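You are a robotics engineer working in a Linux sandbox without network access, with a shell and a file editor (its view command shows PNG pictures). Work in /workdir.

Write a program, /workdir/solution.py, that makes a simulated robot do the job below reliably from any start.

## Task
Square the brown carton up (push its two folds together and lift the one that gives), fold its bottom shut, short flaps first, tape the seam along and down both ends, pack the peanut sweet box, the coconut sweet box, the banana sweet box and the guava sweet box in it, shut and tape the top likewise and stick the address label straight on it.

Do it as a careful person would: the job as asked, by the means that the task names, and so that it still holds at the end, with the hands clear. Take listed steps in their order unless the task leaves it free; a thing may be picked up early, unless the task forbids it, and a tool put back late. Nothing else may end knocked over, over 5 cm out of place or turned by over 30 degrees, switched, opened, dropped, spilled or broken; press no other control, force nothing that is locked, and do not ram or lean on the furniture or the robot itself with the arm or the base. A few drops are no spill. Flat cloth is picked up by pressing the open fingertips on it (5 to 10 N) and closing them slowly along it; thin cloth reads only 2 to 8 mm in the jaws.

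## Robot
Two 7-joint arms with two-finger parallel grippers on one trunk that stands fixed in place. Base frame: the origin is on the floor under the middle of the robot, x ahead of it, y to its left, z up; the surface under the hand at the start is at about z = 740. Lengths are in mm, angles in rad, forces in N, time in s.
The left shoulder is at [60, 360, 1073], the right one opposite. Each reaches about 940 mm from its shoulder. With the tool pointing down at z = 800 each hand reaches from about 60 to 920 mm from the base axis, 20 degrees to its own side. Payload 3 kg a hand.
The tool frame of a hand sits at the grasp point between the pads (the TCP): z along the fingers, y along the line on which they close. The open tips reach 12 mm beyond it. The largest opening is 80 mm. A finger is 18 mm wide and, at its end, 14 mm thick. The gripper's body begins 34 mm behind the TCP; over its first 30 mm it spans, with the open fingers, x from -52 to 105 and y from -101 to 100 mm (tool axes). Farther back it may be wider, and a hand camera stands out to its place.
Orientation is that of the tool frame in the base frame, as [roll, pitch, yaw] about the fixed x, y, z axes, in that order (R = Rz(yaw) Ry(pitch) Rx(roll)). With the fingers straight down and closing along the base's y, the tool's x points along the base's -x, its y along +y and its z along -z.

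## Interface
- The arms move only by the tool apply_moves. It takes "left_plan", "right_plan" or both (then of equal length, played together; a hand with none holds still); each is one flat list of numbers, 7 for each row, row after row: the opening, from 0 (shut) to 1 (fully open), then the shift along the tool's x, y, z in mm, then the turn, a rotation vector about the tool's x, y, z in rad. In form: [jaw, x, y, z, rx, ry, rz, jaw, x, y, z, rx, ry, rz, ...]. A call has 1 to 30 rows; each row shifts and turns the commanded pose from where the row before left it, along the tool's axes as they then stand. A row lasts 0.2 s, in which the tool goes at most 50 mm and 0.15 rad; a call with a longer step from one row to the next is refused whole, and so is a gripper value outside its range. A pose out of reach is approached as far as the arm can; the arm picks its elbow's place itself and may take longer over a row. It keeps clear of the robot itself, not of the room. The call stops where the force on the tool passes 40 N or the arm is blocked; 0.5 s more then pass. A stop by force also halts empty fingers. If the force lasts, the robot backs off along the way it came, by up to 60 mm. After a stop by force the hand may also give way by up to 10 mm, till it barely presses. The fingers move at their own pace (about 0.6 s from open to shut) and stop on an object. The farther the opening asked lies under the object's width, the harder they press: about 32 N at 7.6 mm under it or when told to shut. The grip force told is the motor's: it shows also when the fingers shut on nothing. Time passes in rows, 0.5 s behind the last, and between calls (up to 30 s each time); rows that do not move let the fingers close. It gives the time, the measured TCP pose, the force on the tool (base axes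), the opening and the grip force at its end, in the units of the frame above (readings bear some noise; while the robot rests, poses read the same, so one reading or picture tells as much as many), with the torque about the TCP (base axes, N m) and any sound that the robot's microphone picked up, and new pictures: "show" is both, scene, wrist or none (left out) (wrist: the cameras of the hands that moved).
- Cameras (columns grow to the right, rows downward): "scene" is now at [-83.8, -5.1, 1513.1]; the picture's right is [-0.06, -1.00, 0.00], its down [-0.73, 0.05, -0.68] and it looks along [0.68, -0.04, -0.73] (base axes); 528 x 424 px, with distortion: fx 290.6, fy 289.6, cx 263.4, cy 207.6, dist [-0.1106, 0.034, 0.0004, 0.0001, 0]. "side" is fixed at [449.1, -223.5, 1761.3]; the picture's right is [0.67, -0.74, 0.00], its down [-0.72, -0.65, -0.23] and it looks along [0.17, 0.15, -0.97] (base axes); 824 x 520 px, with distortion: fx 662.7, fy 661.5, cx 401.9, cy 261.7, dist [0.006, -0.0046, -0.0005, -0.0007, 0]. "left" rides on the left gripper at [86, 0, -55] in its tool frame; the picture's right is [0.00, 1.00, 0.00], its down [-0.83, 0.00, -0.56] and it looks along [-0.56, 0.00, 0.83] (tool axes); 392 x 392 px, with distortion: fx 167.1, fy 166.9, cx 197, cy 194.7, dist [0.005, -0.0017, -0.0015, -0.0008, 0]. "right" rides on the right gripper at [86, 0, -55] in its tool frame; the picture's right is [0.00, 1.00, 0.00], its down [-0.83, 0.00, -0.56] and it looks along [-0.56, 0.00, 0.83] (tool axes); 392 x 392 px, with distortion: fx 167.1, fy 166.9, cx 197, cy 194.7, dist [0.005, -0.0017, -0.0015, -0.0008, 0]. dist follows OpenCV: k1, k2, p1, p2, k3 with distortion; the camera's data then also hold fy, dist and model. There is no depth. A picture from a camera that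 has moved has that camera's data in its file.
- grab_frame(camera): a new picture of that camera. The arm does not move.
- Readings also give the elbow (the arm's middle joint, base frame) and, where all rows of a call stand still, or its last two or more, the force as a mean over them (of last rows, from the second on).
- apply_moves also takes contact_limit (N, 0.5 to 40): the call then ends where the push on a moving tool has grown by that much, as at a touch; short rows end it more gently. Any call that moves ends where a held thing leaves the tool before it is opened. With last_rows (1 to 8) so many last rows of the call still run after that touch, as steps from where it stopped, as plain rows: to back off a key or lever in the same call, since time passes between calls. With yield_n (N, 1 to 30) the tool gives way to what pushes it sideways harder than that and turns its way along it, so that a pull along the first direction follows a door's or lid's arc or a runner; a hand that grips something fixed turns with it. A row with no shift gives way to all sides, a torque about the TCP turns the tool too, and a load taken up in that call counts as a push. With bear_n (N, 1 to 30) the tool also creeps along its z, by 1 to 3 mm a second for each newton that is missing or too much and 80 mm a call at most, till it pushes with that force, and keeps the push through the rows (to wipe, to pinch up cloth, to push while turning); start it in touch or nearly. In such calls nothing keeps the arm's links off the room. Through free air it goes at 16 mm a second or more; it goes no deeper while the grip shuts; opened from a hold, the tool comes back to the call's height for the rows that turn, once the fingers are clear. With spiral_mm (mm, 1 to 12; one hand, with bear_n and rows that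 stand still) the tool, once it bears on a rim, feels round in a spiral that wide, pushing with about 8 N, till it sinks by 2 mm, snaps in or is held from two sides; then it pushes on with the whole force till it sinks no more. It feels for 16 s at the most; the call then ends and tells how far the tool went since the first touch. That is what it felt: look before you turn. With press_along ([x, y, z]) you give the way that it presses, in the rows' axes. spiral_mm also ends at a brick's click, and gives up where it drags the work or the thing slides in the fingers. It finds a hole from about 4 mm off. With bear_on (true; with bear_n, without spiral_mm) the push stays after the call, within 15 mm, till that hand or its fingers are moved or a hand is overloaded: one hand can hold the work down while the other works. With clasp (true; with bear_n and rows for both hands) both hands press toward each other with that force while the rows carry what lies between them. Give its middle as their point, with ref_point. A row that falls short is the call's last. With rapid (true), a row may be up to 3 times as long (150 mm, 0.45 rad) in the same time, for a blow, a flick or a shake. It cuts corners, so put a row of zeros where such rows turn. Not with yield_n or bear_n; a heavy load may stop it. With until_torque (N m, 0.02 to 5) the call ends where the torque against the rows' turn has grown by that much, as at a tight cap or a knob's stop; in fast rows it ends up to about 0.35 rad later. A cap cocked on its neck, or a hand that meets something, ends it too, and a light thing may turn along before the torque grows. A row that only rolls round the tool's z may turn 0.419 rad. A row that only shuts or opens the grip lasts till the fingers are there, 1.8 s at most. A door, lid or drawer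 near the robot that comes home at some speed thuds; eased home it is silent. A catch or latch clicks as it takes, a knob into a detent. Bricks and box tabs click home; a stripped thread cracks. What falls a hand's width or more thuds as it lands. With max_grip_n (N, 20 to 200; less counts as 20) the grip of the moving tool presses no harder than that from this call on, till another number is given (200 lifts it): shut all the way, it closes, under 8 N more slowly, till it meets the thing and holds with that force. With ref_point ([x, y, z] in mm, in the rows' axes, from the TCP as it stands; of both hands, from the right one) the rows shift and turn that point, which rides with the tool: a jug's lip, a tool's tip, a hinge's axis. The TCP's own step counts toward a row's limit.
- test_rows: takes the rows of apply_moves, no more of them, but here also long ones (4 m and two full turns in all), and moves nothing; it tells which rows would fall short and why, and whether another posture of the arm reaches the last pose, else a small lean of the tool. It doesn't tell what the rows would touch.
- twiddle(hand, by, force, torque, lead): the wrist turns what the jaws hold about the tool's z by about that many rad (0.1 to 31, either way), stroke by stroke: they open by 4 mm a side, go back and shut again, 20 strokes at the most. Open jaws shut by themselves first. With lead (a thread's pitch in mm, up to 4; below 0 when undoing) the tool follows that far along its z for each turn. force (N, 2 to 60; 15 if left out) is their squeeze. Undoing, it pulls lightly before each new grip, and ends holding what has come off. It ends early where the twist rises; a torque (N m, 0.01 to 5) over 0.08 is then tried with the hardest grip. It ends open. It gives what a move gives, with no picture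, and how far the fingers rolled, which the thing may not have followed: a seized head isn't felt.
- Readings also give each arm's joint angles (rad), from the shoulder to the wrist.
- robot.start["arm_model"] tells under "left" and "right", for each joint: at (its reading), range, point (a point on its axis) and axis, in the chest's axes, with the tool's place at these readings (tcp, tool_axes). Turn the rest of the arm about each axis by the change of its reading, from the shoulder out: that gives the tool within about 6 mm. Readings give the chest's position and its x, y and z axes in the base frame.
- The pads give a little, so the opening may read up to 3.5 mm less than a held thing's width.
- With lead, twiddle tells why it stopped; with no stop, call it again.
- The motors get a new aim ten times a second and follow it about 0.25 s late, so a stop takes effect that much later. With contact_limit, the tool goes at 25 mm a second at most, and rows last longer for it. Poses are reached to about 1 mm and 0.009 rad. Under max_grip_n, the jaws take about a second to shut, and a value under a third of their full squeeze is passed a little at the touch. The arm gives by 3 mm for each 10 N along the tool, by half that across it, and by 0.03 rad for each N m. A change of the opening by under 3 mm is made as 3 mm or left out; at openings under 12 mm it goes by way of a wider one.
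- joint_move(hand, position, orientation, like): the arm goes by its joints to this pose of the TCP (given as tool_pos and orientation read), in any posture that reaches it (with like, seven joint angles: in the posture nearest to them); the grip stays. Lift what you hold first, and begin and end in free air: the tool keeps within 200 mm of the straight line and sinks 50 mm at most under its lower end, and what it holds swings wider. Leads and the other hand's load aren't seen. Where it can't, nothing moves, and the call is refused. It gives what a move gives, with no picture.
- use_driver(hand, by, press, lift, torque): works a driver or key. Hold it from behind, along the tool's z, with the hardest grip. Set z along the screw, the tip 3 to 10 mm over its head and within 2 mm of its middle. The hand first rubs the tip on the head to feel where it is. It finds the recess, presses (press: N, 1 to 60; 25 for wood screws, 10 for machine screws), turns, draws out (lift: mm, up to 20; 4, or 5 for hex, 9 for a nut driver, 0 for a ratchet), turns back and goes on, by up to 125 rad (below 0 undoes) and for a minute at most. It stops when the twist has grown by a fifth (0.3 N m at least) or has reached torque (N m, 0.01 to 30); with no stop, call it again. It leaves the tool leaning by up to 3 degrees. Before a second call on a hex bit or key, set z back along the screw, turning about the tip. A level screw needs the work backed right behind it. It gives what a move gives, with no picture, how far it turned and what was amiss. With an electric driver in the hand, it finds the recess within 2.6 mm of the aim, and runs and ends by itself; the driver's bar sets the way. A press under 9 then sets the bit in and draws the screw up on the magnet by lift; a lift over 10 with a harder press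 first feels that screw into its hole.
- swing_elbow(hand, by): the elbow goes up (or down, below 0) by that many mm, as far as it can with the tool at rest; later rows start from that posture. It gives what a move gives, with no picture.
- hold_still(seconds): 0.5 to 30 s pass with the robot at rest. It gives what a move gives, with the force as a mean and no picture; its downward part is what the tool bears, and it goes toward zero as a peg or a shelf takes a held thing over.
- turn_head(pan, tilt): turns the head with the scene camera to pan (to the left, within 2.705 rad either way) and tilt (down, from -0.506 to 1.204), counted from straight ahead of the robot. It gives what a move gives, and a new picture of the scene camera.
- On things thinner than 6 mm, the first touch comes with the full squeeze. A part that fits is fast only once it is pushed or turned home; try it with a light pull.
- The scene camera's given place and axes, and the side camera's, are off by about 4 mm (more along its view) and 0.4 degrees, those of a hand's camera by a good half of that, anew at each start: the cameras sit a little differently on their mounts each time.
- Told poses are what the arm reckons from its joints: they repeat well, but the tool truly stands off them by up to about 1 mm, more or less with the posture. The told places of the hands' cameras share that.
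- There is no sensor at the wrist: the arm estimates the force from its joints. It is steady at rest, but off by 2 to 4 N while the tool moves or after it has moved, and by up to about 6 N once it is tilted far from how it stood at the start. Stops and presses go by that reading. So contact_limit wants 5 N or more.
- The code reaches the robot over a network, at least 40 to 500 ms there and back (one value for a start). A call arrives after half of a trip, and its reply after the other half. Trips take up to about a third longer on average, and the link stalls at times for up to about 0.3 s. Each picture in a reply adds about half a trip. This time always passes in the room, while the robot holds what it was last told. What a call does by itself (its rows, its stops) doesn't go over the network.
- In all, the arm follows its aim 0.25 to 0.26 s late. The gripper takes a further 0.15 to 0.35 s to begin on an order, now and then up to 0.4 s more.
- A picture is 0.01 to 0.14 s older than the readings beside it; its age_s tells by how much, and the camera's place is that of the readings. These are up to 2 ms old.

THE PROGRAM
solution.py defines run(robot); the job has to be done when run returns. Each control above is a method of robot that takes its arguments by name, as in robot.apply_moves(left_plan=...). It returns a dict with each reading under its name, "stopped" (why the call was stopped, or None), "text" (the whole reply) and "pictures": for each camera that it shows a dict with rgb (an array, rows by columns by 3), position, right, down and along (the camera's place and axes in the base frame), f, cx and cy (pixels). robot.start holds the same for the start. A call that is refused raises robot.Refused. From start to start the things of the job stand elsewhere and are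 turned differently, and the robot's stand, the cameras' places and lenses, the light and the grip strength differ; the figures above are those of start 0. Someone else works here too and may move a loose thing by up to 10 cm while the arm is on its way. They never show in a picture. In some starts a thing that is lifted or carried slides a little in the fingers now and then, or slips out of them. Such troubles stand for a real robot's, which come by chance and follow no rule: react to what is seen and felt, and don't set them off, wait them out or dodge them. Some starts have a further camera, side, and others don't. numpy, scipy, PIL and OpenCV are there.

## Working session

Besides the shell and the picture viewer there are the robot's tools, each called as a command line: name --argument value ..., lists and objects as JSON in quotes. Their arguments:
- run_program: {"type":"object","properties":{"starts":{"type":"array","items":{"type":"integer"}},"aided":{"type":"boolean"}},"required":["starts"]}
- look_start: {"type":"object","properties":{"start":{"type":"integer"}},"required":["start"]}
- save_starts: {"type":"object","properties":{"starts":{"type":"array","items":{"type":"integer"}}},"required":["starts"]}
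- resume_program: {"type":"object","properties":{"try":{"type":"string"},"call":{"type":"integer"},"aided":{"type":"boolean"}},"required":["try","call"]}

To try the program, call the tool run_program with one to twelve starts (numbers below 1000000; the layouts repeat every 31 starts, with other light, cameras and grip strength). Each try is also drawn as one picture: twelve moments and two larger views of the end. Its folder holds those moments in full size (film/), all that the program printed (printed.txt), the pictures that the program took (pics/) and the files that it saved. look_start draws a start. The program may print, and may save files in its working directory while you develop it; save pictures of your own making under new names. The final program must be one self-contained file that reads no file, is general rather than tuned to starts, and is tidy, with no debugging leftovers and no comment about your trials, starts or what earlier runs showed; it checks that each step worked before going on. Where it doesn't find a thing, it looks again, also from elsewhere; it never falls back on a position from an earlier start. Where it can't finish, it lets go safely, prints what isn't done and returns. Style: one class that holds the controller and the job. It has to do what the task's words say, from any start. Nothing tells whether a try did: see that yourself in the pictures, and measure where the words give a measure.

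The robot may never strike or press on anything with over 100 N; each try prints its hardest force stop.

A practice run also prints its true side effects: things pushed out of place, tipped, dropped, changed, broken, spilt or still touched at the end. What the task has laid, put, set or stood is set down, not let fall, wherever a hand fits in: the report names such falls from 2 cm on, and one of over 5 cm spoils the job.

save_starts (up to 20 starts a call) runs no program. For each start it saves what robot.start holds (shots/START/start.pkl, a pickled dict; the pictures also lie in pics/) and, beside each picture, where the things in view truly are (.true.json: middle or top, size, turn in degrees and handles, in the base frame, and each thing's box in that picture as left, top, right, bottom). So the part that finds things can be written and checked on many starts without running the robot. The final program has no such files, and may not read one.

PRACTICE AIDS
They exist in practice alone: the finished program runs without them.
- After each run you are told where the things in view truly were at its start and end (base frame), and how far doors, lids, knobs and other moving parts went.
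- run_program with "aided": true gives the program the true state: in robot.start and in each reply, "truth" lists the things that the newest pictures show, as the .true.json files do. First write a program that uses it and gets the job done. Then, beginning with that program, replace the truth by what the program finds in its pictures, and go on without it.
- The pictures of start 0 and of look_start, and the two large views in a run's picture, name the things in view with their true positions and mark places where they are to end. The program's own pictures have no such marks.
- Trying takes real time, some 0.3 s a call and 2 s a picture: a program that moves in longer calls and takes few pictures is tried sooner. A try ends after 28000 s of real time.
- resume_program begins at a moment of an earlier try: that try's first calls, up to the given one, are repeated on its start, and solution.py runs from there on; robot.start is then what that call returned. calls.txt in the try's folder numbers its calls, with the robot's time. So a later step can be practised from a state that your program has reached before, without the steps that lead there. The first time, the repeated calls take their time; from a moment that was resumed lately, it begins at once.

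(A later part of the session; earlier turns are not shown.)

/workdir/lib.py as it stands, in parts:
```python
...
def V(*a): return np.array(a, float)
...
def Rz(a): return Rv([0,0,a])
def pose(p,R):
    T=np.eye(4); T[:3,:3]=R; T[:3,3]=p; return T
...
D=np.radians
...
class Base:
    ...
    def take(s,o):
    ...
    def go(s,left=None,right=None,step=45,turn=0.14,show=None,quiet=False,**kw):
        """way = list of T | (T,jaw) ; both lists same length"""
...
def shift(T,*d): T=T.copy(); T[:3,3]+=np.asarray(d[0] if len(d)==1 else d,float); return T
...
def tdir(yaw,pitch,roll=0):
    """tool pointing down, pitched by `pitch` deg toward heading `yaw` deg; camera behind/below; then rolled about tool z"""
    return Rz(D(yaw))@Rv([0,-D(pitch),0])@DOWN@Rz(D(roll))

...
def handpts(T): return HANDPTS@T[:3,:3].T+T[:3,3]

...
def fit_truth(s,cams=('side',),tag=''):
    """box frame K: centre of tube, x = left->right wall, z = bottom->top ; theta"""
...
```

```bash
cd /workdir; cat lib.py; cat exp/e10.py; cat dry.py; cat mk.sh
```

```text
import numpy as np, cv2, pickle, sys, os, warnings
warnings.simplefilter('ignore')
from scipy.spatial.transform import Rotation as Rot

def V(*a): return np.array(a, float)
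def unit(v): v=np.asarray(v,float); return v/np.linalg.norm(v)
def Rv(v): return Rot.from_rotvec(v).as_matrix()
def Rz(a): return Rv([0,0,a])
def pose(p,R):
    T=np.eye(4); T[:3,:3]=R; T[:3,3]=p; return T
def aim(z,x):
    z=unit(z); x=np.asarray(x,float); x=unit(x-z*(x@z)); return np.c_[x,np.cross(z,x),z]
DOWN=aim([0,0,-1],[-1,0,0])
D=np.radians
H=('left','right')

class Base:
    def __init__(s,robot):
        s.r=robot; s.last=robot.start; s.cmd={}; s.jaw={}; s.truth={}; s.n=0; s.ck={}; s.mem={}
        s.take(robot.start)
        s.arm={h:Arm(robot.start['arm_model'][h],robot.start) for h in H}
        for h in H:
            s.cmd[h]=s.meas(h); s.jaw[h]=1.0 if s.last[h+'_finger_gap']>78 else (0.0 if s.last[h+'_grip_force']>3 else s.last[h+'_finger_gap']/80)
        if robot.start['t']>0:
            import glob
            for f in sorted(glob.glob('/workdir/runs/*/ck.pkl'))[::-1]:
                ck=pickle.load(open(f,'rb')); key=(robot.start['t'],tuple(robot.start['left_tool_pos']),tuple(robot.start['right_tool_pos']))
                if key in ck: s.cmd,s.jaw,s.mem=ck[key]; print('restored',f); break
            else: print('NO CHECKPOINT')
    def take(s,o):
        s.last={**s.last,**o}
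        if s.cmd and '/runs/' in os.getcwd():
            s.ck[(s.last['t'],tuple(s.last['left_tool_pos']),tuple(s.last['right_tool_pos']))]=({h:s.meas(h) for h in H} if o.get('stopped') else dict(s.cmd),dict(s.jaw),dict(s.mem))
            pickle.dump(s.ck,open('ck.pkl','wb'))
        t=o.get('truth')
        if t:
            for k in (t['things'] if isinstance(t,dict) else t): s.truth[k['name']]=k
        return o
    def meas(s,h): return pose(s.last[h+'_tool_pos'],Rot.from_euler('xyz',s.last[h+'_orientation']).as_matrix())
    def F(s,h): return np.array(s.last[h+'_contact_force'])
    def rows(s,h,way,step,turn):
        pass
    def go(s,left=None,right=None,step=45,turn=0.14,show=None,quiet=False,**kw):
        """way = list of T | (T,jaw) ; both lists same length"""
        ways={h:w for h,w in (('left',left),('right',right)) if w is not None}
        for h in ways:
            if not isinstance(ways[h],list): ways[h]=[ways[h]]
        n=max(len(w) for w in ways.values())
        cur={h:s.cmd[h] for h in ways}; jaw=dict(s.jaw); seq={h:[] for h in ways}
        for i in range(n):
            tg={}
            for h,w in ways.items():
                e=w[min(i,len(w)-1)]
                if isinstance(e,tuple): e,jaw[h]=e
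                tg[h]=cur[h] if e is None else e
            m=1
            for h in ways:
                m=max(m,np.linalg.norm(tg[h][:3,3]-cur[h][:3,3])/step,Rot.from_matrix(cur[h][:3,:3].T@tg[h][:3,:3]).magnitude()/turn)
            m=int(np.ceil(m-1e-6))
            for h in ways:
                rv=Rot.from_matrix(cur[h][:3,:3].T@tg[h][:3,:3]).as_rotvec()
                for k in range(1,m+1):
                    seq[h].append((pose(cur[h][:3,3]+(tg[h][:3,3]-cur[h][:3,3])*k/m,cur[h][:3,:3]@Rv(rv*k/m)),jaw[h]))
                cur[h]=tg[h]
        N=len(next(iter(seq.values())))
        for h in ways:
            qs,w=s.arm[h].follow([T for T,_ in seq[h]],s.last[h+'_joint angles'])
            low=min(s.arm[h].lowest(q) for q in qs)
            if low<750: print('   ARM LOW',h,low); raise SystemExit
            if w>0.01:
                print('   UNREACHABLE',h,round(w,3),qs[-1]); raise SystemExit
        for a in range(0,N,30):
            plans={}
            for h in ways:
                flat=[];c=s.cmd[h]
                for T,j in seq[h][a:a+30]:
                    d=np.linalg.inv(c)@T
                    flat+=[float(j),*map(float,d[:3,3]),*map(float,Rot.from_matrix(d[:3,:3]).as_rotvec())]; c=T
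                plans[h+'_plan']=flat; s.cmd[h]=c; s.jaw[h]=j
            if show and a+30>=N: plans['show']=show
            o=s.take(s.r.apply_moves(**plans,**kw)); s.n+=1
            for k in o:
                if 'reach' in k or 'sound' in k or 'heard' in k: print('   NOTE',k,o[k])
            if o['stopped']:
                print('   STOPPED',o['stopped'])
                for h in ways: s.cmd[h]=s.meas(h)
                break
        if not quiet: s.tell(ways)
        return o
    def tell(s,hs=H,tag=''):
        for h in hs:
            m=s.meas(h); e=m[:3,3]-s.cmd[h][:3,3]
            print(f"  {tag}#{s.n} t={s.last['t']:.0f} {h[0]} p={np.round(m[:3,3],1)} err={np.round(e,1)} rot={np.degrees(Rot.from_matrix(m[:3,:3].T@s.cmd[h][:3,:3]).magnitude()):.1f} F={s.F(h)} gap={s.last[h+'_finger_gap']} g={s.last[h+'_grip_force']} q={np.round(s.last[h+'_joint angles'],2)}")
    def grab(s,cam):
        o=s.take(s.r.grab_frame(camera=cam)); s.n+=1; return o['pictures'][cam]
    def grip(s,**j):
        n=j.pop('n',4); kw={k:j.pop(k) for k in list(j) if k not in H}
        return s.go(**{h:[(None,v)]*n for h,v in j.items()},**kw)
    def lookpose(s,target,along,dist,up):
        """tool pose whose camera looks along `along` at target from dist; up = rough tool x direction"""
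        C=aim(along,up)
        ct=aim([-0.563,0,0.826],[1,0,0])
        R=C@ct.T
        return pose(np.asarray(target,float)-unit(along)*dist-R@V(86,0,-55),R)
    def carton(s,tag=''):
        for n,t in s.truth.items():
            if n.startswith('brown carton'):
                print('   ',tag,n[13:],{k:v for k,v in t.items() if k in('centre','top','yaw','tilt','now','pivot','axis')})
np.set_printoptions(suppress=True,precision=3,linewidth=200)

class Arm:
    def __init__(s,m,o):
        s.q0=np.array(m['at']); s.lo,s.hi=np.array(m['range']).T
        C=np.array(o['chest axes']).T; c=np.array(o['chest position'])
        s.P=np.array(m['point'])@C.T+c; s.A=np.array([unit(a) for a in m['axis']])@C.T
        U,_,W=np.linalg.svd(C@np.array(m['tool_axes']).T)
        s.T=pose(C@m['tcp']+c,U@W)
        s.K=[np.array([[0,-a[2],a[1]],[a[2],0,-a[0]],[-a[1],a[0],0]]) for a in s.A]; s.K2=[k@k for k in s.K]
    def fk(s,q):
        R=np.eye(3);t=np.zeros(3);P=np.zeros((7,3));A=np.zeros((7,3))
        for i in range(7):
            P[i]=R@s.P[i]+t;A[i]=R@s.A[i];d=q[i]-s.q0[i]
            R=R@(np.eye(3)+np.sin(d)*s.K[i]+(1-np.cos(d))*s.K2[i]); t=P[i]-R@s.P[i]
        return pose(t,R)@s.T,P,A
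    def ik(s,T,q,it=40):
        q=np.array(q,float); mid=(s.lo+s.hi)/2; half=(s.hi-s.lo)/2
        for k in range(it):
            F,P,A=s.fk(q)
            e=np.r_[(T[:3,3]-F[:3,3])/300,cv2.Rodrigues(T[:3,:3]@F[:3,:3].T)[0].ravel()]
            n=np.linalg.norm(e)
            if n<5e-4 and k>1: break
            J=np.r_[np.cross(A,F[:3,3]-P).T/300,A.T]
            Ji=J.T@np.linalg.inv(J@J.T+1e-3*np.eye(6))
            u=(q-mid)/half; g=-0.1*u**9
            q=np.clip(q+Ji@(e*min(1,0.3/max(n,1e-9)))+(np.eye(7)-Ji@J)@g*(k<8),s.lo+.02,s.hi-.02)
        return q,n
    def balls(s,q):
        F,P,A=s.fk(q); z=F[:3,2]; w=P[5]; t=F[:3,3]
        return np.array([[*P[3],75],[*(P[3]+w)/2,70],[*w,60],[*(w+60*A[5]),50],[*(w-60*A[5]),50],[*(t-207*z),52],[*(t-250*z),50],[*(t-150*z),47]])
    def lowest(s,q):
        b=s.balls(q); return (b[:,2]-b[:,3]).min()
    def follow(s,Ts,q):
        worst=0;qs=[]
        for T in Ts:
            q,n=s.ik(T,q); worst=max(worst,n); qs.append(q)
        return np.array(qs),worst
def lerp(A,B,u):
    return pose(A[:3,3]+(B[:3,3]-A[:3,3])*u,A[:3,:3]@Rv(u*Rot.from_matrix(A[:3,:3].T@B[:3,:3]).as_rotvec()))
def dense(Ts,step=40,turn=.15):
    out=[]
    for A,B in zip(Ts,Ts[1:]):
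        m=int(np.ceil(max(1,np.linalg.norm(B[:3,3]-A[:3,3])/step,Rot.from_matrix(A[:3,:3].T@B[:3,:3]).magnitude()/turn)))
        out+=[lerp(A,B,k/m) for k in range(1,m+1)]
    return out
def shift(T,*d): T=T.copy(); T[:3,3]+=np.asarray(d[0] if len(d)==1 else d,float); return T
def about(T,p,rv):
    R=Rv(rv); return pose(p+R@(T[:3,3]-p),R@T[:3,:3])
def camR(c): return np.array([c['right'],c['down'],c['along']],float)
def proj(c,P):
    P=np.asarray(P,float); X=(P-c['position'])@camR(c).T; z=np.maximum(X[...,2],1e-3); x=X[...,0]/z;y=X[...,1]/z
    k1,k2,p1,p2,k3=c['dist']; r=np.minimum(x*x+y*y,4); g=1+k1*r+k2*r*r+k3*r**3
    return np.stack([c['f']*(x*g+2*p1*x*y+p2*(r+2*x*x))+c['cx'],c['fy']*(y*g+p1*(r+2*y*y)+2*p2*x*y)+c['cy']],-1)
def ray(c,uv):
    K=np.array([[c['f'],0,c['cx']],[0,c['fy'],c['cy']],[0,0,1.]])
    uv=np.asarray(uv,float); n=cv2.undistortPoints(uv.reshape(-1,1,2),K,np.array(c['dist'],float))[:,0]
    return (np.c_[n,np.ones(len(n))]@camR(c)).reshape(uv.shape[:-1]+(3,))
def onz(c,uv,z):
    d=ray(c,uv); return c['position']+d*((z-c['position'][2])/d[...,2])[...,None]
def ortho(c,o,ex,ey,n,m,res=1.):
    u,v=np.meshgrid((np.arange(n)-n/2)*res,(np.arange(m)-m/2)*res)
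    p=proj(c,np.asarray(o,float)+u[...,None]*np.asarray(ex,float)+v[...,None]*np.asarray(ey,float)).astype(np.float32)
    return cv2.remap(c['rgb'],p[...,0],p[...,1],cv2.INTER_CUBIC)
def loadpic(f):
    import json
    c=json.load(open(f[:-4]+'.json')); c['rgb']=cv2.imread(f)[...,::-1].copy(); c['position']=np.array(c['position']); return c
def tdir(yaw,pitch,roll=0):
    """tool pointing down, pitched by `pitch` deg toward heading `yaw` deg; camera behind/below; then rolled about tool z"""
    return Rz(D(yaw))@Rv([0,-D(pitch),0])@DOWN@Rz(D(roll))

HANDPTS=np.array([[x,y,z] for x in(-20,20) for y in(-102,-50,0,50,102) for z in(-35,-105)]+[[x,y,z] for x in(-53,76,105) for y in(-16,16) for z in(-47,-84)]+[[x,y,12] for x in(-9,9) for y in(-54,54)]+[[47*np.cos(a),47*np.sin(a),z] for a in np.arange(0,6.2,.8) for z in(-115,-180,-250)],float)
def handpts(T): return HANDPTS@T[:3,:3].T+T[:3,3]

def state(s,tag='',cam='side'):
    s.truth={}; s.grab(cam); t=s.truth; c=t.get('brown carton',{})
    sh=lambda n:''.join(w[0] if w not in('back','bottom') else {'back':'k','bottom':'B'}[w] for w in n.split()[2:])
    i=t.get('brown carton inside',{})
    print(' ==',tag,c.get('centre'),c.get('yaw'),c.get('tilt'),'in',i.get('top'),' '.join(f"{sh(n)}={v['now']:.1f}" for n,v in sorted(t.items()) if 'now' in v))
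def brief(s,cam='side'):
    s.truth={}; s.grab(cam); t=s.truth; c=t.get('brown carton',{})
    w=[v['now'] if 'back' not in n else 180-v['now'] for n,v in t.items() if n.endswith('wall')]
    return f"th={np.mean(w):.1f} tilt={c.get('tilt')} Fl={s.F('left')} Fr={s.F('right')}",np.mean(w)

def gunpose(p,down,travel):
    """gun frame with the roller centre at p"""
    x=unit(down); y=-np.asarray(travel,float); y=unit(y-x*(y@x)); R=np.c_[x,y,np.cross(x,y)]
    return pose(np.asarray(p,float)-R@V(141.4,-49.6,0),R)
def guntruth(s,cam='side'):
    s.truth={}; s.grab(cam); t=s.truth.get('red tape gun',{}); return {k:t.get(k) for k in('centre','yaw','tilt','handles')},[n for n in s.truth if 'tape' in n]

def fit_truth(s,cams=('side',),tag=''):
    """box frame K: centre of tube, x = left->right wall, z = bottom->top ; theta"""
    s.truth={}
    for c in cams: s.grab(c)
    t={n[13:]:v for n,v in s.truth.items() if n.startswith('brown carton')}
    w=[v['now'] if 'back' not in n else 180-v['now'] for n,v in t.items() if n.endswith('wall')]
    th=D(np.mean(w)) if w else D(90); e=V(np.cos(th),0,np.sin(th)); n=V(-np.sin(th),0,np.cos(th))
    mid={'front':V(0,0,-1.75),'back':150*e+V(0,0,1.75),'left':V(-105,0,0)+75*e+1.75*n,'right':V(105,0,0)+75*e-1.75*n}
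    A=[];B=[]
    for k,v in t.items():
        p=k.split()
        if k=='': A.append(mid['front']);B.append(v['centre'])
        elif p[-1]=='wall': A.append(mid[p[0]]);B.append(v['centre'])
        elif p[-1]=='flap': A.append(mid[p[0]]+V(0,(51 if p[0] in('front','back') else 47)*(1 if p[1]=='top' else -1),0));B.append(v['pivot'])
    A=np.array(A)-75*e;B=np.array(B,float)
    R=Rot.align_vectors(B-B.mean(0),A-A.mean(0))[0].as_matrix(); c=B.mean(0)-R@A.mean(0)
    K=pose(c,np.c_[R[:,0],-R[:,2],R[:,1]])
    sh=lambda n:''.join(w[0] if w not in('back','bottom') else {'back':'k','bottom':'B'}[w] for w in n.split()[:2])
    print(f" == {tag} c={np.round(c)} x={np.round(K[:3,0],2)} z={np.round(K[:3,2],2)} th={np.degrees(th):.1f}",' '.join(f"{sh(n)}={v['now']:.0f}" for n,v in sorted(t.items()) if n.endswith('flap')),'Fl',s.F('left'),'Fr',s.F('right'))
    return K,np.degrees(th)

def run(robot):
    s=Base(robot)
    C=pose([556,-105,740],Rz(D(-90)))
    P=lambda *a:(C@V(*a,1))[:3]
    def tip(x,z,hd,pitch):
        R=tdir(-90+hd,pitch); return pose(P(x,0,z+max(0,18*np.sin(D(pitch))))-R@V(-9,0,12),R)
    L=lambda x,p=0,z=1:tip(x,z,0,p)
    Rr=lambda x,p=0,z=1:tip(x,z,180,p)
    q=dict(quiet=True)
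    # drag test
    s.go(left=[(shift(L(-120),0,0,120),.75)],right=[(shift(Rr(70),0,0,120),1),Rr(70,0,20)],**q)
    s.go(right=Rr(70,0,6),step=4)
    s.go(right=Rr(110,0,6),step=8); s.go(right=Rr(130,0,6),step=8)
    s.go(right=Rr(130,0,40),**q)
    K,th=fit_truth(s); C=pose(K[:3,3]*V(1,1,0)+V(0,0,740)-75*K[:3,0],Rz(np.arctan2(K[1,0],K[0,0])))
    s.go(left=[L(-115,0,30),L(-115)],right=[(Rr(265,0,40),.75),Rr(265)],step=20,**q)
    s.go(left=L(-90,0,.5),right=Rr(240),step=3,**q)
    def arc(th,b=0):
        th=D(th); return Rr(105+150*np.cos(th)+3.5*np.sin(th)-b,0,max(1,150*np.sin(th)-6))
    def left(th):
        # block clearance
        T=L(-105,20); pts=(handpts(T)-C[:3,3])@C[:3,:3]; pts=pts[pts[:,2]<150]; a=D(th)
        pen=((pts[:,0]+105)*np.sin(a)-(pts[:,2]-3.5)*np.cos(a)+3.5).max()/np.sin(a)
        return L(-105-max(0,pen)+1,20)
    s.go(right=[arc(5,15),arc(10,12)],step=2,**q)
    s.go(left=[L(-97),L(-101,8),L(-103,20)],right=[arc(15,8),arc(20,4),arc(25,3)],step=4,**q)
    ths=np.arange(30,111,5)
    s.go(left=[left(t) if t>55 else L(-103,20) for t in ths],right=[arc(t,3) for t in ths],step=14,**q); fit_truth(s,tag='110')
    ths=np.arange(105,59,-5)
    s.go(right=[arc(t,0) for t in ths],step=14,**q)
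    s.go(right=shift(s.cmd['right'],0,-15,40),left=shift(s.cmd['left'],0,30,60),**q)
    K,th=fit_truth(s,tag='rest'); C=pose(K[:3,3]*V(1,1,0)+V(0,0,740)-75*np.cos(D(th))*K[:3,0],Rz(np.arctan2(K[1,0],K[0,0])))
    def top(t,dz): return pose(P(70+150*np.cos(D(t)),0,7+150*np.sin(D(t))+12+dz),tdir(90,0))
    s.go(right=top(th,15),**q); s.go(right=top(th,-5),step=4)
    s.go(right=[top(t,-5) for t in np.arange(th,101,4)],step=11); fit_truth(s,tag='100')
    s.go(right=[top(t,-4) for t in np.arange(100,126,5)],step=11); fit_truth(s,tag='125')
    s.go(right=[top(t,-3) for t in np.arange(125,89,-5)],step=14); s.go(right=top(90,30),**q); fit_truth(s,tag='rest')
import pickle,sys,numpy as np,json,glob
from lib import *
class Dry:
    class Refused(Exception): pass
    def __init__(s,n):
        s.start=pickle.load(open(f'shots/{n}/start.pkl','rb')); T={}
        for f in glob.glob(f'shots/{n}/pics/*.true.json'):
            for t in json.load(open(f))['things']: T[t['name']]=t
        s.start['truth']=list(T.values()); s.o=dict(s.start)
        s.arm={h:Arm(s.start['arm_model'][h],s.start) for h in H}
        s.T={h:pose(s.o[h+'_tool_pos'],Rot.from_euler('xyz',s.o[h+'_orientation']).as_matrix()) for h in H}
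    def put(s,h):
        s.o[h+'_tool_pos']=s.T[h][:3,3].tolist(); s.o[h+'_orientation']=Rot.from_matrix(s.T[h][:3,:3]).as_euler('xyz').tolist()
    def apply_moves(s,**k):
        for h in H:
            if h+'_plan' in k:
                for r in np.reshape(k[h+'_plan'],(-1,7)):
                    s.T[h]=s.T[h]@pose(r[1:4],Rv(r[4:])); s.o[h+'_joint angles']=s.arm[h].ik(s.T[h],s.o[h+'_joint angles'])[0]
                s.put(h)
        return dict(s.o)
    def joint_move(s,hand,position,orientation,like=None):
        s.T[hand]=pose(position,Rot.from_euler('xyz',orientation).as_matrix())
        q,n=s.arm[hand].ik(s.T[hand],like if like is not None else s.o[hand+'_joint angles'],200); s.o[hand+'_joint angles']=q; s.put(hand); return dict(s.o)
    def __getattr__(s,n): return lambda **k: dict(s.o)
if __name__=='__main__':
    import solution; solution.run(Dry(int(sys.argv[1])))
#!/bin/bash
cat lib.py "$@" > solution.py; python3 -m py_compile solution.py
```

View /workdir/start0/pics/000_scene.png

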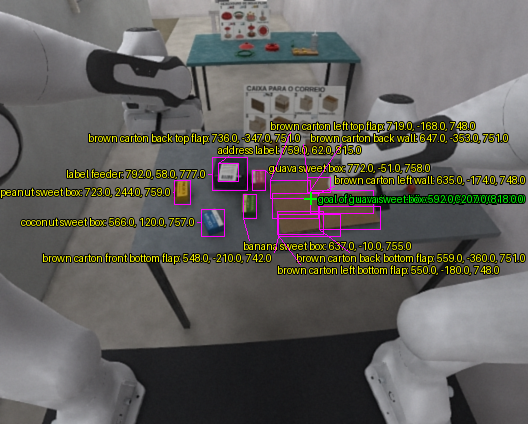

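View /workdir/start0/pics/000_side.png

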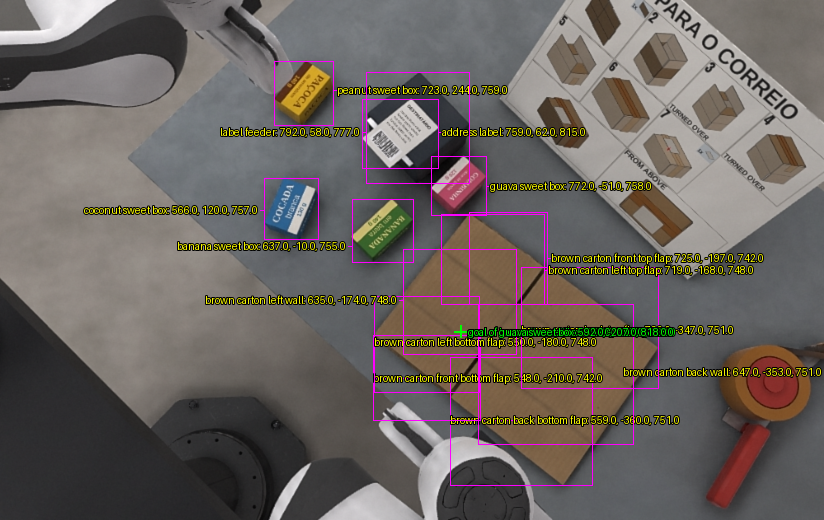

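```bash
cd /workdir; ls runs runs/015_start22 runs/014*; cat runs/015_start22/calls.txt | head -40; python3 - <<'E'
import json
d=json.load(open('shots/22/pics/000_side.true.json'))
for t in d['things']: print({k:v for k,v in t.items() if k!='box'})
print({k:v for k,v in d.items() if k!='things'})
E
head -c 1500 runs/014*/printed.txt
```

```text
runs:
003_start2
004_start2
005_start22
006_start22
007_start22
008_start22
009_start22
010_start22
011_start0
012_start22
013_start22
014_start22
015_start22

runs/014_start22:
calls.txt
ck.pkl
film
film.png
pics
printed.txt
solution.py

runs/015_start22:
calls.txt
ck.pkl
film
film.png
pics
printed.txt
solution.py
1 3.8 s apply_moves
2 5.2 s apply_moves
3 6.8 s apply_moves
4 8.0 s apply_moves
5 8.7 s apply_moves
6 8.8 s grab_frame
7 11.9 s apply_moves
8 14.3 s apply_moves
9 17.1 s apply_moves
10 20.1 s apply_moves
11 24.1 s apply_moves
12 24.2 s grab_frame
13 27.1 s apply_moves
14 28.2 s apply_moves
15 28.3 s grab_frame
16 29.3 s apply_moves
17 30.9 s apply_moves
18 34.1 s apply_moves
19 34.2 s grab_frame
20 37.0 s apply_moves
21 37.1 s grab_frame
22 39.4 s apply_moves
23 40.2 s apply_moves
24 40.2 s grab_frame
{'name': 'brown carton', 'centre': [556.0, -105.0, 742.0], 'size': [210.0, 101.0, 4.0], 'yaw': -90.0, 'tilt': 0, 'foot_top_z': [740.0, 743.0]}
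{'name': 'peanut sweet box', 'centre': [448.0, 73.0, 759.0], 'size': [85.0, 52.0, 38.0], 'yaw': -55.0, 'tilt': 0, 'foot_top_z': [740.0, 778.0]}
{'name': 'brown carton inside', 'top': [512.0, -105.0, 818.0], 'size': [198.0, 138.0], 'yaw': -90.0}
{'name': 'coconut sweet box', 'centre': [478.0, 246.0, 757.0], 'size': [80.0, 55.0, 34.0], 'yaw': -126.0, 'tilt': 0, 'foot_top_z': [740.0, 774.0]}
{'name': 'banana sweet box', 'centre': [556.0, 143.0, 755.0], 'size': [88.0, 48.0, 30.0], 'yaw': -169.0, 'tilt': 0, 'foot_top_z': [740.0, 770.0]}
{'name': 'guava sweet box', 'centre': [770.0, 1.0, 758.0], 'size': [75.0, 50.0, 36.0], 'yaw': 15.0, 'tilt': 0, 'foot_top_z': [740.0, 776.0]}
{'name': 'address label', 'centre': [713.0, 110.0, 815.0], 'size': [64.0, 100.0, 0.0], 'yaw': -90.0, 'tilt': 0, 'foot_top_z': [814.0, 816.0]}
{'name': 'brown carton back top flap', 'centre': [644.0, -256.0, 751.0], 'handles': [[674.0, -256.0, 751.0]], 'moves': 'turns', 'axis': [0.01, 1.0, 0.0], 'pivot': [606.0, -256.0, 751.0], 'now': 0.0, 'shut_open': [90.0, 0.0]}
{'name': 'brown carton back wall', 'centre': [555.0, -255.0, 751.0], 'moves': 'turns', 'axis': [-1.0, 0.01, 0.0], 'pivot': [554.0, -360.0, 749.0], 'now': 178.0, 'shut_open': [90.0, 0.0]}
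{'name': 'label feeder', 'centre': [746.0, 110.0, 777.0], 'size': [120.0, 118.0, 75.0], 'yaw': -90.0, 'tilt': 0, 'foot_top_z': [740.0, 815.0]}
{'name': 'brown carton back bottom flap', 'centre': [466.0, -255.0, 751.0], 'handles': [[436.0, -288.0, 751.0]], 'moves': 'turns', 'axis': [-0.01, -1.0, 0.0], 'pivot': [505.0, -255.0, 751.0], 'now': 0.0, 'shut_open': [90.0, 0.0]}
{'name': 'brown carton front top flap', 'centre': [645.0, -106.0, 742.0], 'handles': [[675.0, -106.0, 742.0]], 'moves': 'turns', 'axis': [-0.01, -1.0, 0.0], 'pivot': [607.0, -106.0, 742.0], 'now': 0.0, 'shut_open': [90.0, 0.0]}
{'name': 'brown carton left top flap', 'centre': [641.0, -76.0, 748.0], 'handles': [[671.0, -76.0, 748.0]], 'moves': 'turns', 'axis': [0.01, 1.0, -0.03], 'pivot': [603.0, -76.0, 748.0], 'now': 0.0, 'shut_open': [90.0, 0.0]}
{'name': 'brown carton left wall', 'centre': [556.0, -75.0, 748.0], 'moves': 'turns', 'axis': [-1.0, 0.01, 0.0], 'pivot': [556.0, -150.0, 749.0], 'now': 2.0, 'shut_open': [90.0, 0.0]}
{'name': 'brown carton front bottom flap', 'centre': [467.0, -105.0, 742.0], 'handles': [[438.0, -71.0, 742.0]], 'moves': 'turns', 'axis': [0.01, 1.0, 0.0], 'pivot': [506.0, -105.0, 742.0], 'now': 0.0, 'shut_open': [90.0, 0.0]}
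{'name': 'red tape gun', 'centre': [614.0, -566.0, 769.0], 'size': [307.0, 125.0, 58.0], 'yaw': 10.0, 'tilt': 0, 'foot_top_z': [740.0, 798.0], 'handles': [[525.0, -599.0, 769.0]]}
{'time_s': 0.0}
NO CHECKPOINT
reverse [-2.  -0.4  8.9] [ 658. -199.  944.] []
hard [ 1.3 -0.2 15.4] [ 540. -199.  945.] []
-33 [ 0.3  0.6 -0.5] [ 433. -200.  934.] []
33 [-0.5 -0.9  3.3] [ 632. -200.  894.] []
up [-0.7  0.7 -5.1] [ 539. -300. 1032.] []
```

```bash
cd /workdir; python3 - <<'E'
import re
s=open('lib.py').read()
a=s.index("        if robot.start['t']>0:"); b=s.index("    def take(s,o):")
s=s[:a]+"""        if CK:
            import base64; s.cmd,s.jaw,s.mem=pickle.loads(base64.b64decode(CK))
"""+s[b:]
s=s.replace("class Base:","CK=None\nclass Base:")
s=s.replace("s.ck[(s.last['t'],tuple(s.last['left_tool_pos']),tuple(s.last['right_tool_pos']))]=","s.ck[s.last['t']]=")
open('lib.py','w').write(s)
E
cat > mk.sh <<'E'
#!/bin/bash
# mk.sh exp.py [runprefix call]
cat lib.py $1 > solution.py
if [ -n "$2" ]; then python3 - $2 $3 >> solution.py <<'P'
import sys,glob,pickle,base64
d=glob.glob('runs/%s*'%sys.argv[1])[0]; L=open(d+'/calls.txt').read().split('\n')
t=float([l for l in L if l.split() and l.split()[0]==sys.argv[2]][0].split()[1])
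ck=pickle.load(open(d+'/ck.pkl','rb')); k=min(ck,key=lambda k:abs(k-t)); print('ck',d,t,k,file=sys.stderr)
print('CK=%r'%base64.b64encode(pickle.dumps(ck[k])))
P
fi
python3 -m py_compile solution.py
E
cat > exp/e11.py <<'E'

def run(robot):
    s=Base(robot)
    C=pose([556,-105,740],Rz(D(-90)))
    P=lambda *a:(C@V(*a,1))[:3]
    def tip(x,z,hd,pitch):
        R=tdir(-90+hd,pitch); return pose(P(x,0,z+max(0,18*np.sin(D(pitch))))-R@V(-9,0,12),R)
    L=lambda x,p=0,z=1:tip(x,z,0,p)
    Rr=lambda x,p=0,z=1:tip(x,z,180,p)
    q=dict(quiet=True)
    s.go(left=[(shift(L(-120),0,0,120),.75)],right=[(shift(Rr(70),0,0,120),1),Rr(70,0,20)],**q)
    s.go(right=[Rr(70,0,6),Rr(130,0,6),Rr(130,0,40)],step=8,**q)
    K,th=fit_truth(s); C=pose(K[:3,3]*V(1,1,0)+V(0,0,740)-75*K[:3,0],Rz(np.arctan2(K[1,0],K[0,0])))
    s.go(left=[L(-115,0,30),L(-115)],right=[(Rr(265,0,40),.75),Rr(265)],step=20,**q)
    s.go(left=L(-90,0,.5),right=Rr(240),step=3,**q)
    def arc(th,b=0):
        th=D(th); return Rr(105+150*np.cos(th)+3.5*np.sin(th)-b,0,max(1,150*np.sin(th)-6))
    def left(th):
        T=L(-105,20); pts=(handpts(T)-C[:3,3])@C[:3,:3]; pts=pts[pts[:,2]<150]; a=D(th)
        pen=((pts[:,0]+105)*np.sin(a)-(pts[:,2]-3.5)*np.cos(a)+3.5).max()/np.sin(a)
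        return L(-105-max(0,pen)+1,20)
    s.go(right=[arc(5,15),arc(10,12)],step=2,**q)
    s.go(left=[L(-97),L(-101,8),L(-103,20)],right=[arc(15,8),arc(20,4),arc(25,3)],step=4,**q)
    ths=np.arange(30,111,5)
    s.go(left=[left(t) if t>55 else L(-103,20) for t in ths],right=[arc(t,3) for t in ths],step=14,**q); fit_truth(s,tag='110')
    s.go(right=shift(s.cmd['right'],0,-120,0),step=14,**q)
    s.go(right=shift(s.cmd['right'],0,0,70),left=shift(s.cmd['left'],0,100,150),**q)
    K,th=fit_truth(s,tag='rest'); C=pose(K[:3,3]*V(1,1,0)+V(0,0,740)-75*np.cos(D(th))*K[:3,0],Rz(np.arctan2(K[1,0],K[0,0])))
    def top(t,dz): return pose(P(30+150*np.cos(D(t)),0,7+150*np.sin(D(t))+12+dz),tdir(90,0))
    s.go(right=top(th,15),**q); s.go(right=top(th,-7),step=4)
    s.go(right=[top(t,-7) for t in np.arange(th,101,4)],step=11); fit_truth(s,tag='100')
    s.go(right=[top(t,-6) for t in np.arange(100,126,5)],step=11); fit_truth(s,tag='125')
    s.go(right=[top(t,-5) for t in np.arange(125,89,-5)],step=14); s.go(right=top(90,30),**q); fit_truth(s,tag='rest')
E
./mk.sh exp/e11.py; python3 dry.py 22 2>&1 | tail -5
```

```text
 == 100 c=[ 556. -180.  746.] x=[-0.01 -1.    0.  ] z=[ 1.   -0.01  0.  ] th=2.0 kB=0 kt=0 fB=0 ft=0 lt=0 Fl [0. 0. 0.] Fr [0. 0. 0.]
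  #17 t=0 r p=[556.5 -49.4 875.7] err=[-0. -0. -0.] rot=0.0 F=[0. 0. 0.] gap=80.0 g=0.0 q=[ 0.21  0.41  0.36  2.08 -0.23  0.68 -0.86]
 == 125 c=[ 556. -180.  746.] x=[-0.01 -1.    0.  ] z=[ 1.   -0.01  0.  ] th=2.0 kB=0 kt=0 fB=0 ft=0 lt=0 Fl [0. 0. 0.] Fr [0. 0. 0.]
  #19 t=0 r p=[ 556.  -135.4  903.9] err=[-0. -0. -0.] rot=0.0 F=[0. 0. 0.] gap=80.0 g=0.0 q=[ 0.07  0.25  0.36  2.24 -0.14  0.67 -1.05]
 == rest c=[ 556. -180.  746.] x=[-0.01 -1.    0.  ] z=[ 1.   -0.01  0.  ] th=2.0 kB=0 kt=0 fB=0 ft=0 lt=0 Fl [0. 0. 0.] Fr [0. 0. 0.]
```

run_program --starts '[22]' --aided true

```text
start 22: the program ran to its end; ended at 39 s after 21 calls; force stops 0; side effects: none; picture: runs/016_start22/film.png
truly, at the start (base frame, mm): brown carton middle [556.0, -105.0, 742.0], turned -90.0 degrees; peanut sweet box middle [448.0, 73.0, 759.0], turned -55.0 degrees; brown carton inside top [512.0, -105.0, 818.0], turned -90.0 degrees; coconut sweet box middle [478.0, 246.0, 757.0], turned -126.0 degrees; banana sweet box middle [556.0, 143.0, 755.0], turned -169.0 degrees; guava sweet box middle [770.0, 1.0, 758.0], turned 15.0 degrees; address label middle [713.0, 110.0, 815.0], turned -90.0 degrees; brown carton back top flap middle [644.0, -256.0, 751.0], turned to 0.0 degrees (shut 90.0, open 0.0); brown carton back wall middle [555.0, -255.0, 751.0], turned to 178.0 degrees (shut 90.0, open 0.0); label feeder middle [746.0, 110.0, 777.0], turned -90.0 degrees; brown carton back bottom flap middle [466.0, -255.0, 751.0], turned to 0.0 degrees (shut 90.0, open 0.0); brown carton front top flap middle [645.0, -106.0, 742.0], turned to 0.0 degrees (shut 90.0, open 0.0); brown carton left top flap middle [641.0, -76.0, 748.0], turned to 0.0 degrees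 (shut 90.0, open 0.0); brown carton left wall middle [556.0, -75.0, 748.0], turned to 2.0 degrees (shut 90.0, open 0.0); brown carton front bottom flap middle [467.0, -105.0, 742.0], turned to 0.0 degrees (shut 90.0, open 0.0); red tape gun middle [614.0, -566.0, 769.0], turned 10.0 degrees
truly, at the end (base frame, mm): brown carton middle [557.0, -114.0, 742.0], turned -90.0 degrees; peanut sweet box middle [448.0, 73.0, 759.0], turned -55.0 degrees; brown carton inside top [513.0, -114.0, 818.0], turned -90.0 degrees; coconut sweet box middle [478.0, 246.0, 757.0], turned -126.0 degrees; banana sweet box middle [556.0, 144.0, 755.0], turned -169.0 degrees; guava sweet box middle [770.0, 1.0, 758.0], turned 15.0 degrees; address label middle [713.0, 110.0, 815.0], turned -90.0 degrees; brown carton back wall middle [557.0, -217.0, 855.0], turned to 133.4 degrees (shut 90.0, open 0.0); brown carton back top flap middle [646.0, -218.0, 854.0], turned to 0.1 degrees (shut 90.0, open 0.0); brown carton back bottom flap middle [468.0, -217.0, 854.0], turned to 0.1 degrees (shut 90.0, open 0.0); brown carton left wall middle [558.0, -60.0, 799.0], turned to 46.6 degrees (shut 90.0, open 0.0); brown carton left top flap middle [642.0, -60.0, 799.0], turned to 0.0 degrees (shut 90.0, open 0.0); brown carton left bottom flap middle [473.0, -59.0, 799.0], turned to 0.0 degrees (shut 90.0, open 0.0); brown carton right bottom flap middle [472.0, -272.0, 797.0], turned to 0.0 degrees (shut 90.0, open 0.0); brown carton front top flap middle [646.0, -115.0, 742.0], turned to 0.7 degrees (shut 90.0, open 0.0); brown carton front bottom flap middle [468.0, -114.0, 742.0], turned to 0.3 degrees (shut 90.0, open 0.0)
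truly, parts that move: brown carton back top flap turns from 90 (shut) to 0 (open) degrees: 0 at the start, 0 to 0.1 on the way, 0.1 at the end; brown carton back wall turns from 90 (shut) to 0 (open) degrees: 178 at the start, 65.8 to 178 on the way, 133.4 at the end; brown carton back bottom flap turns from 90 (shut) to 0 (open) degrees: 0 at the start, 0 to 0.1 on the way, 0.1 at the end; brown carton front top flap turns from 90 (shut) to 0 (open) degrees: 0 at the start, 0 to 0.7 on the way, 0.7 at the end; brown carton left top flap turns from 90 (shut) to 0 (open) degrees: 0 at the start, 0 to 0 on the way, 0 at the end; brown carton left wall turns from 90 (shut) to 0 (open) degrees: 2 at the start, 2 to 114.2 on the way, 46.6 at the end; brown carton front bottom flap turns from 90 (shut) to 0 (open) degrees: 0 at the start, 0 to 0.3 on the way, 0.3 at the end; brown carton left bottom flap turns from 90 (shut) to 0 (open) degrees: 0 at the start, 0 to 0 on the way, 0 at the end
 ==  c=[ 556. -237.  746.] x=[-0.01 -1.    0.  ] z=[ 1.   -0.01 -0.  ] th=2.0 kB=0 kt=0 fB=0 ft=0 lB=0 lt=0 Fl [-1.2  0.2  0.2] Fr [-0.2  0.3 -0.6]
 == 110 c=[ 557. -134.  816.] x=[ 0.   -1.   -0.03] z=[ 1.  0. -0.] th=114.2 kB=0 kt=0 fB=0 lB=0 lt=0 rB=0 rt=0 Fl [ 2.3  0.3 -1.3] Fr [-0.8 -5.1  1.5]
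 == rest c=[ 557. -169.  802.] x=[ 0. -1.  0.] z=[ 1.  0. -0.] th=51.1 kB=0 kt=0 ft=1 lB=0 lt=0 rB=0 Fl [ 2.  -0.8 -1.2] Fr [ 0.8  0.5 -1.3]
  #14 t=30 r p=[ 557.  -244.8  868.4] err=[ 0.1  1.5 -0.3] rot=0.1 F=[-0.2 -0.2  0.3] gap=60.1 g=0.0 q=[-0.09  0.24  0.31  2.36 -0.14  0.55 -1.24]
  #15 t=33 r p=[ 556.4 -127.   899. ] err=[-0.3  1.4 -1.1] rot=0.2 F=[-0.2  0.6 -0.2] gap=60.1 g=0.1 q=[ 0.06  0.27  0.38  2.22 -0.16  0.67 -1.02]
 == 100 c=[ 557. -166.  798.] x=[-0. -1.  0.] z=[ 1. -0. -0.] th=46.6 kB=0 kt=0 fB=0 ft=1 lB=0 lt=0 rB=0 Fl [ 2.2 -0.3 -0.1] Fr [-0.2  0.6 -0.2]
  #17 t=36 r p=[556.4 -64.6 875.1] err=[-0.2  1.5 -0.7] rot=0.0 F=[-0.3  1.7 -0.8] gap=60.1 g=0.2 q=[ 0.16  0.4   0.38  2.12 -0.23  0.67 -0.88]
 == 125 c=[ 557. -166.  798.] x=[-0.01 -1.    0.  ] z=[ 1.   -0.01 -0.  ] th=46.6 kB=0 kt=0 fB=0 ft=1 lB=0 lt=0 Fl [ 1.8  0.2 -0.2] Fr [-0.3  1.7 -0.8]
  #19 t=38 r p=[ 556.9 -150.6  903.4] err=[ 0.1  1.5 -0.6] rot=0.1 F=[0.5 1.5 0.1] gap=60.1 g=0.1 q=[ 0.02  0.24  0.38  2.26 -0.14  0.66 -1.08]
 == rest c=[ 557. -166.  798.] x=[-0. -1.  0.] z=[ 1. -0. -0.] th=46.6 kB=0 kt=0 fB=0 ft=1 lB=0 lt=0 rB=0 Fl [ 1.6 -0.7  0. ] Fr [ 0.9  0.4 -1.2]
```

```bash
cd /workdir; for r in 009 010; do echo == $r; cat runs/$r*/calls.txt | awk '{printf "%s:%s:%s ",$1,$2,substr($4,1,1)}'; echo; cut -c1-200 runs/$r*/printed.txt | grep -v '^  #' | tail -32; done; cat runs/016*/calls.txt | awk '{printf "%s:%s:%s ",$1,$2,substr($4,1,1)}'
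```

```text
== 009
1:3.8:a 2:6.2:a 3:7.2:a 4:10.2:a 5:11.0:a 6:11.8:a 7:11.8:g 8:13.1:a 9:13.2:g 10:14.4:a 11:14.5:g 12:16.2:a 13:16.2:g 14:17.6:a 15:17.7:g 16:19.9:a 17:20.0:g 18:22.2:a 19:22.3:g 20:25.8:a 21:25.9:g 22:29.1:a 23:29.2:g 24:33.5:a 25:33.5:g 26:37.4:a 27:37.5:g 28:48.1:h 29:48.2:g 30:52.0:a 31:52.1:g 32:52.2:g 33:52.4:g 34:52.5:g 35:54.1:a 36:54.2:g 37:55.8:a 38:55.9:g 39:60.2:a 40:60.2:g 
   STOPPED stopped in row 4 (left hand): the force on the tool passed its limit at 46 N (the readings are from after the stop); the commanded pose is now the measured one
25 th=2.0 tilt=0 Fl=[-0.8  1.  -0.5] Fr=[-0.1  0.7 -0.5]
45 th=2.0 tilt=0 Fl=[-1.2  0.7  0. ] Fr=[ 0.7 -0.7 -1.1]
15 th=2.0 tilt=0 Fl=[-0.9  0.9  0.4] Fr=[-0.9  0.5  0. ]
70 th=2.0 tilt=0 Fl=[-0.7  1.  -0.7] Fr=[ 0.2  0.  -0.8]
20 th=2.0 tilt=0 Fl=[-0.7  1.1 -0.9] Fr=[-0.7 -0.4 -0.1]
90 th=2.0 tilt=0 Fl=[-0.1  0.3 -0.9] Fr=[-0.4  1.2  0.6]
30 th=2.0 tilt=0 Fl=[-0.2  0.4 -0.6] Fr=[ 0.5 -0.5 -0.8]
wait th=2.0 tilt=0 Fl=[-0.3  0.3 -0.7] Fr=[ 0.4 -0.6 -1. ]
90 th=2.0 tilt=0 Fl=[-0.3  0.3 -0.7] Fr=[ 0.6  0.3 -0.6]
100 th=2.0 tilt=0 Fl=[-0.3  0.3 -1. ] Fr=[ 0.3  0.9 -0.9]
110 th=2.0 tilt=0 Fl=[-0.3 -0.1 -0.7] Fr=[ 1.2  0.  -0.8]
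40 th=2.0 tilt=0 Fl=[-0.3 -0.2 -0.6] Fr=[-0.2  0.8  0. ]
== 010
1:3.6:a 2:6.0:a 3:7.0:a 4:10.0:a 5:12.8:a 6:12.9:g 7:16.6:a 8:16.6:g 9:18.5:a 10:18.6:g 11:20.8:a 12:20.9:g 13:24.3:a 14:24.4:g 15:27.7:a 16:27.7:g 17:32.0:a 18:32.1:g 19:34.1:a 20:34.2:g 21:44.9:h 22:44.9:g 23:50.6:a 24:50.7:g 25:50.8:g 26:50.9:g 27:51.0:g 28:52.7:a 29:52.8:g 30:54.5:a 31:54.6:g 32:58.1:a 33:58.1:g 
10 th=10.5 tilt=0 Fl=[-1.9 29.2  7.1] Fr=[  0.2 -27.2   1.1]
25 th=20.6 tilt=2 Fl=[ 2.5  3.7 -3.4] Fr=[ 0.6 -4.7 -0.7]
45 th=45.1 tilt=0 Fl=[ 1.7  2.3 -2.5] Fr=[ 0.  -2.7 -0.8]
15 th=16.9 tilt=1 Fl=[ 1.3  1.6 -1. ] Fr=[ 0.2 -2.6  1. ]
70 th=72.4 tilt=0 Fl=[0.5 6.  0.5] Fr=[ 0.5 -6.   1.2]
20 th=22.5 tilt=0 Fl=[0.6 1.3 1.6] Fr=[ 0.3  1.6 -0.7]
90 th=111.0 tilt=0 Fl=[ 2.1  4.8 -2.4] Fr=[-0.1 -6.4  0.4]
   STOPPED stopped in row 8 (right hand): the force on the tool passed its limit at 47 N (the readings are from after the stop); the commanded pose is now the measured one
30 th=76.1 tilt=0 Fl=[ 1.6 -0.5 -0.9] Fr=[ 0.6 -1.  -0.7]
wait th=76.1 tilt=0 Fl=[ 1.   0.  -0.6] Fr=[-0.5 -0.4 -1. ]
90 th=111.2 tilt=0 Fl=[ 0.9  6.7 -1.8] Fr=[-0.1 -5.4  0.2]
100 th=122.1 tilt=1 Fl=[-0.6 22.4 -0.9] Fr=[  0.6 -22.7  -0.9]
   STOPPED stopped in row 5 (right hand): the force on the tool passed its limit at 45 N (the readings are from after the stop); the commanded pose is now the measured one
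110 th=122.5 tilt=0 Fl=[ 2.7 10.  -0.3] Fr=[ -2.2 -14.2  -0.8]
   STOPPED stopped in row 14 (right hand): the force on the tool passed its limit at 46 N (the readings are from after the stop); the commanded pose is now the measured one
40 th=84.7 tilt=0 Fl=[ 0.  -0.9  1. ] Fr=[-0.2 -0.6  2.5]
1:3.6:a 2:7.2:a 3:7.3:g 4:10.3:a 5:12.8:a 6:15.5:a 7:18.6:a 8:22.6:a 9:22.6:g 10:25.1:a 11:26.7:a 12:26.8:g 13:28.0:a 14:29.8:a 15:33.0:a 16:33.1:g 17:36.0:a 18:36.0:g 19:38.3:a 20:39.1:a 21:39.2:g 
```

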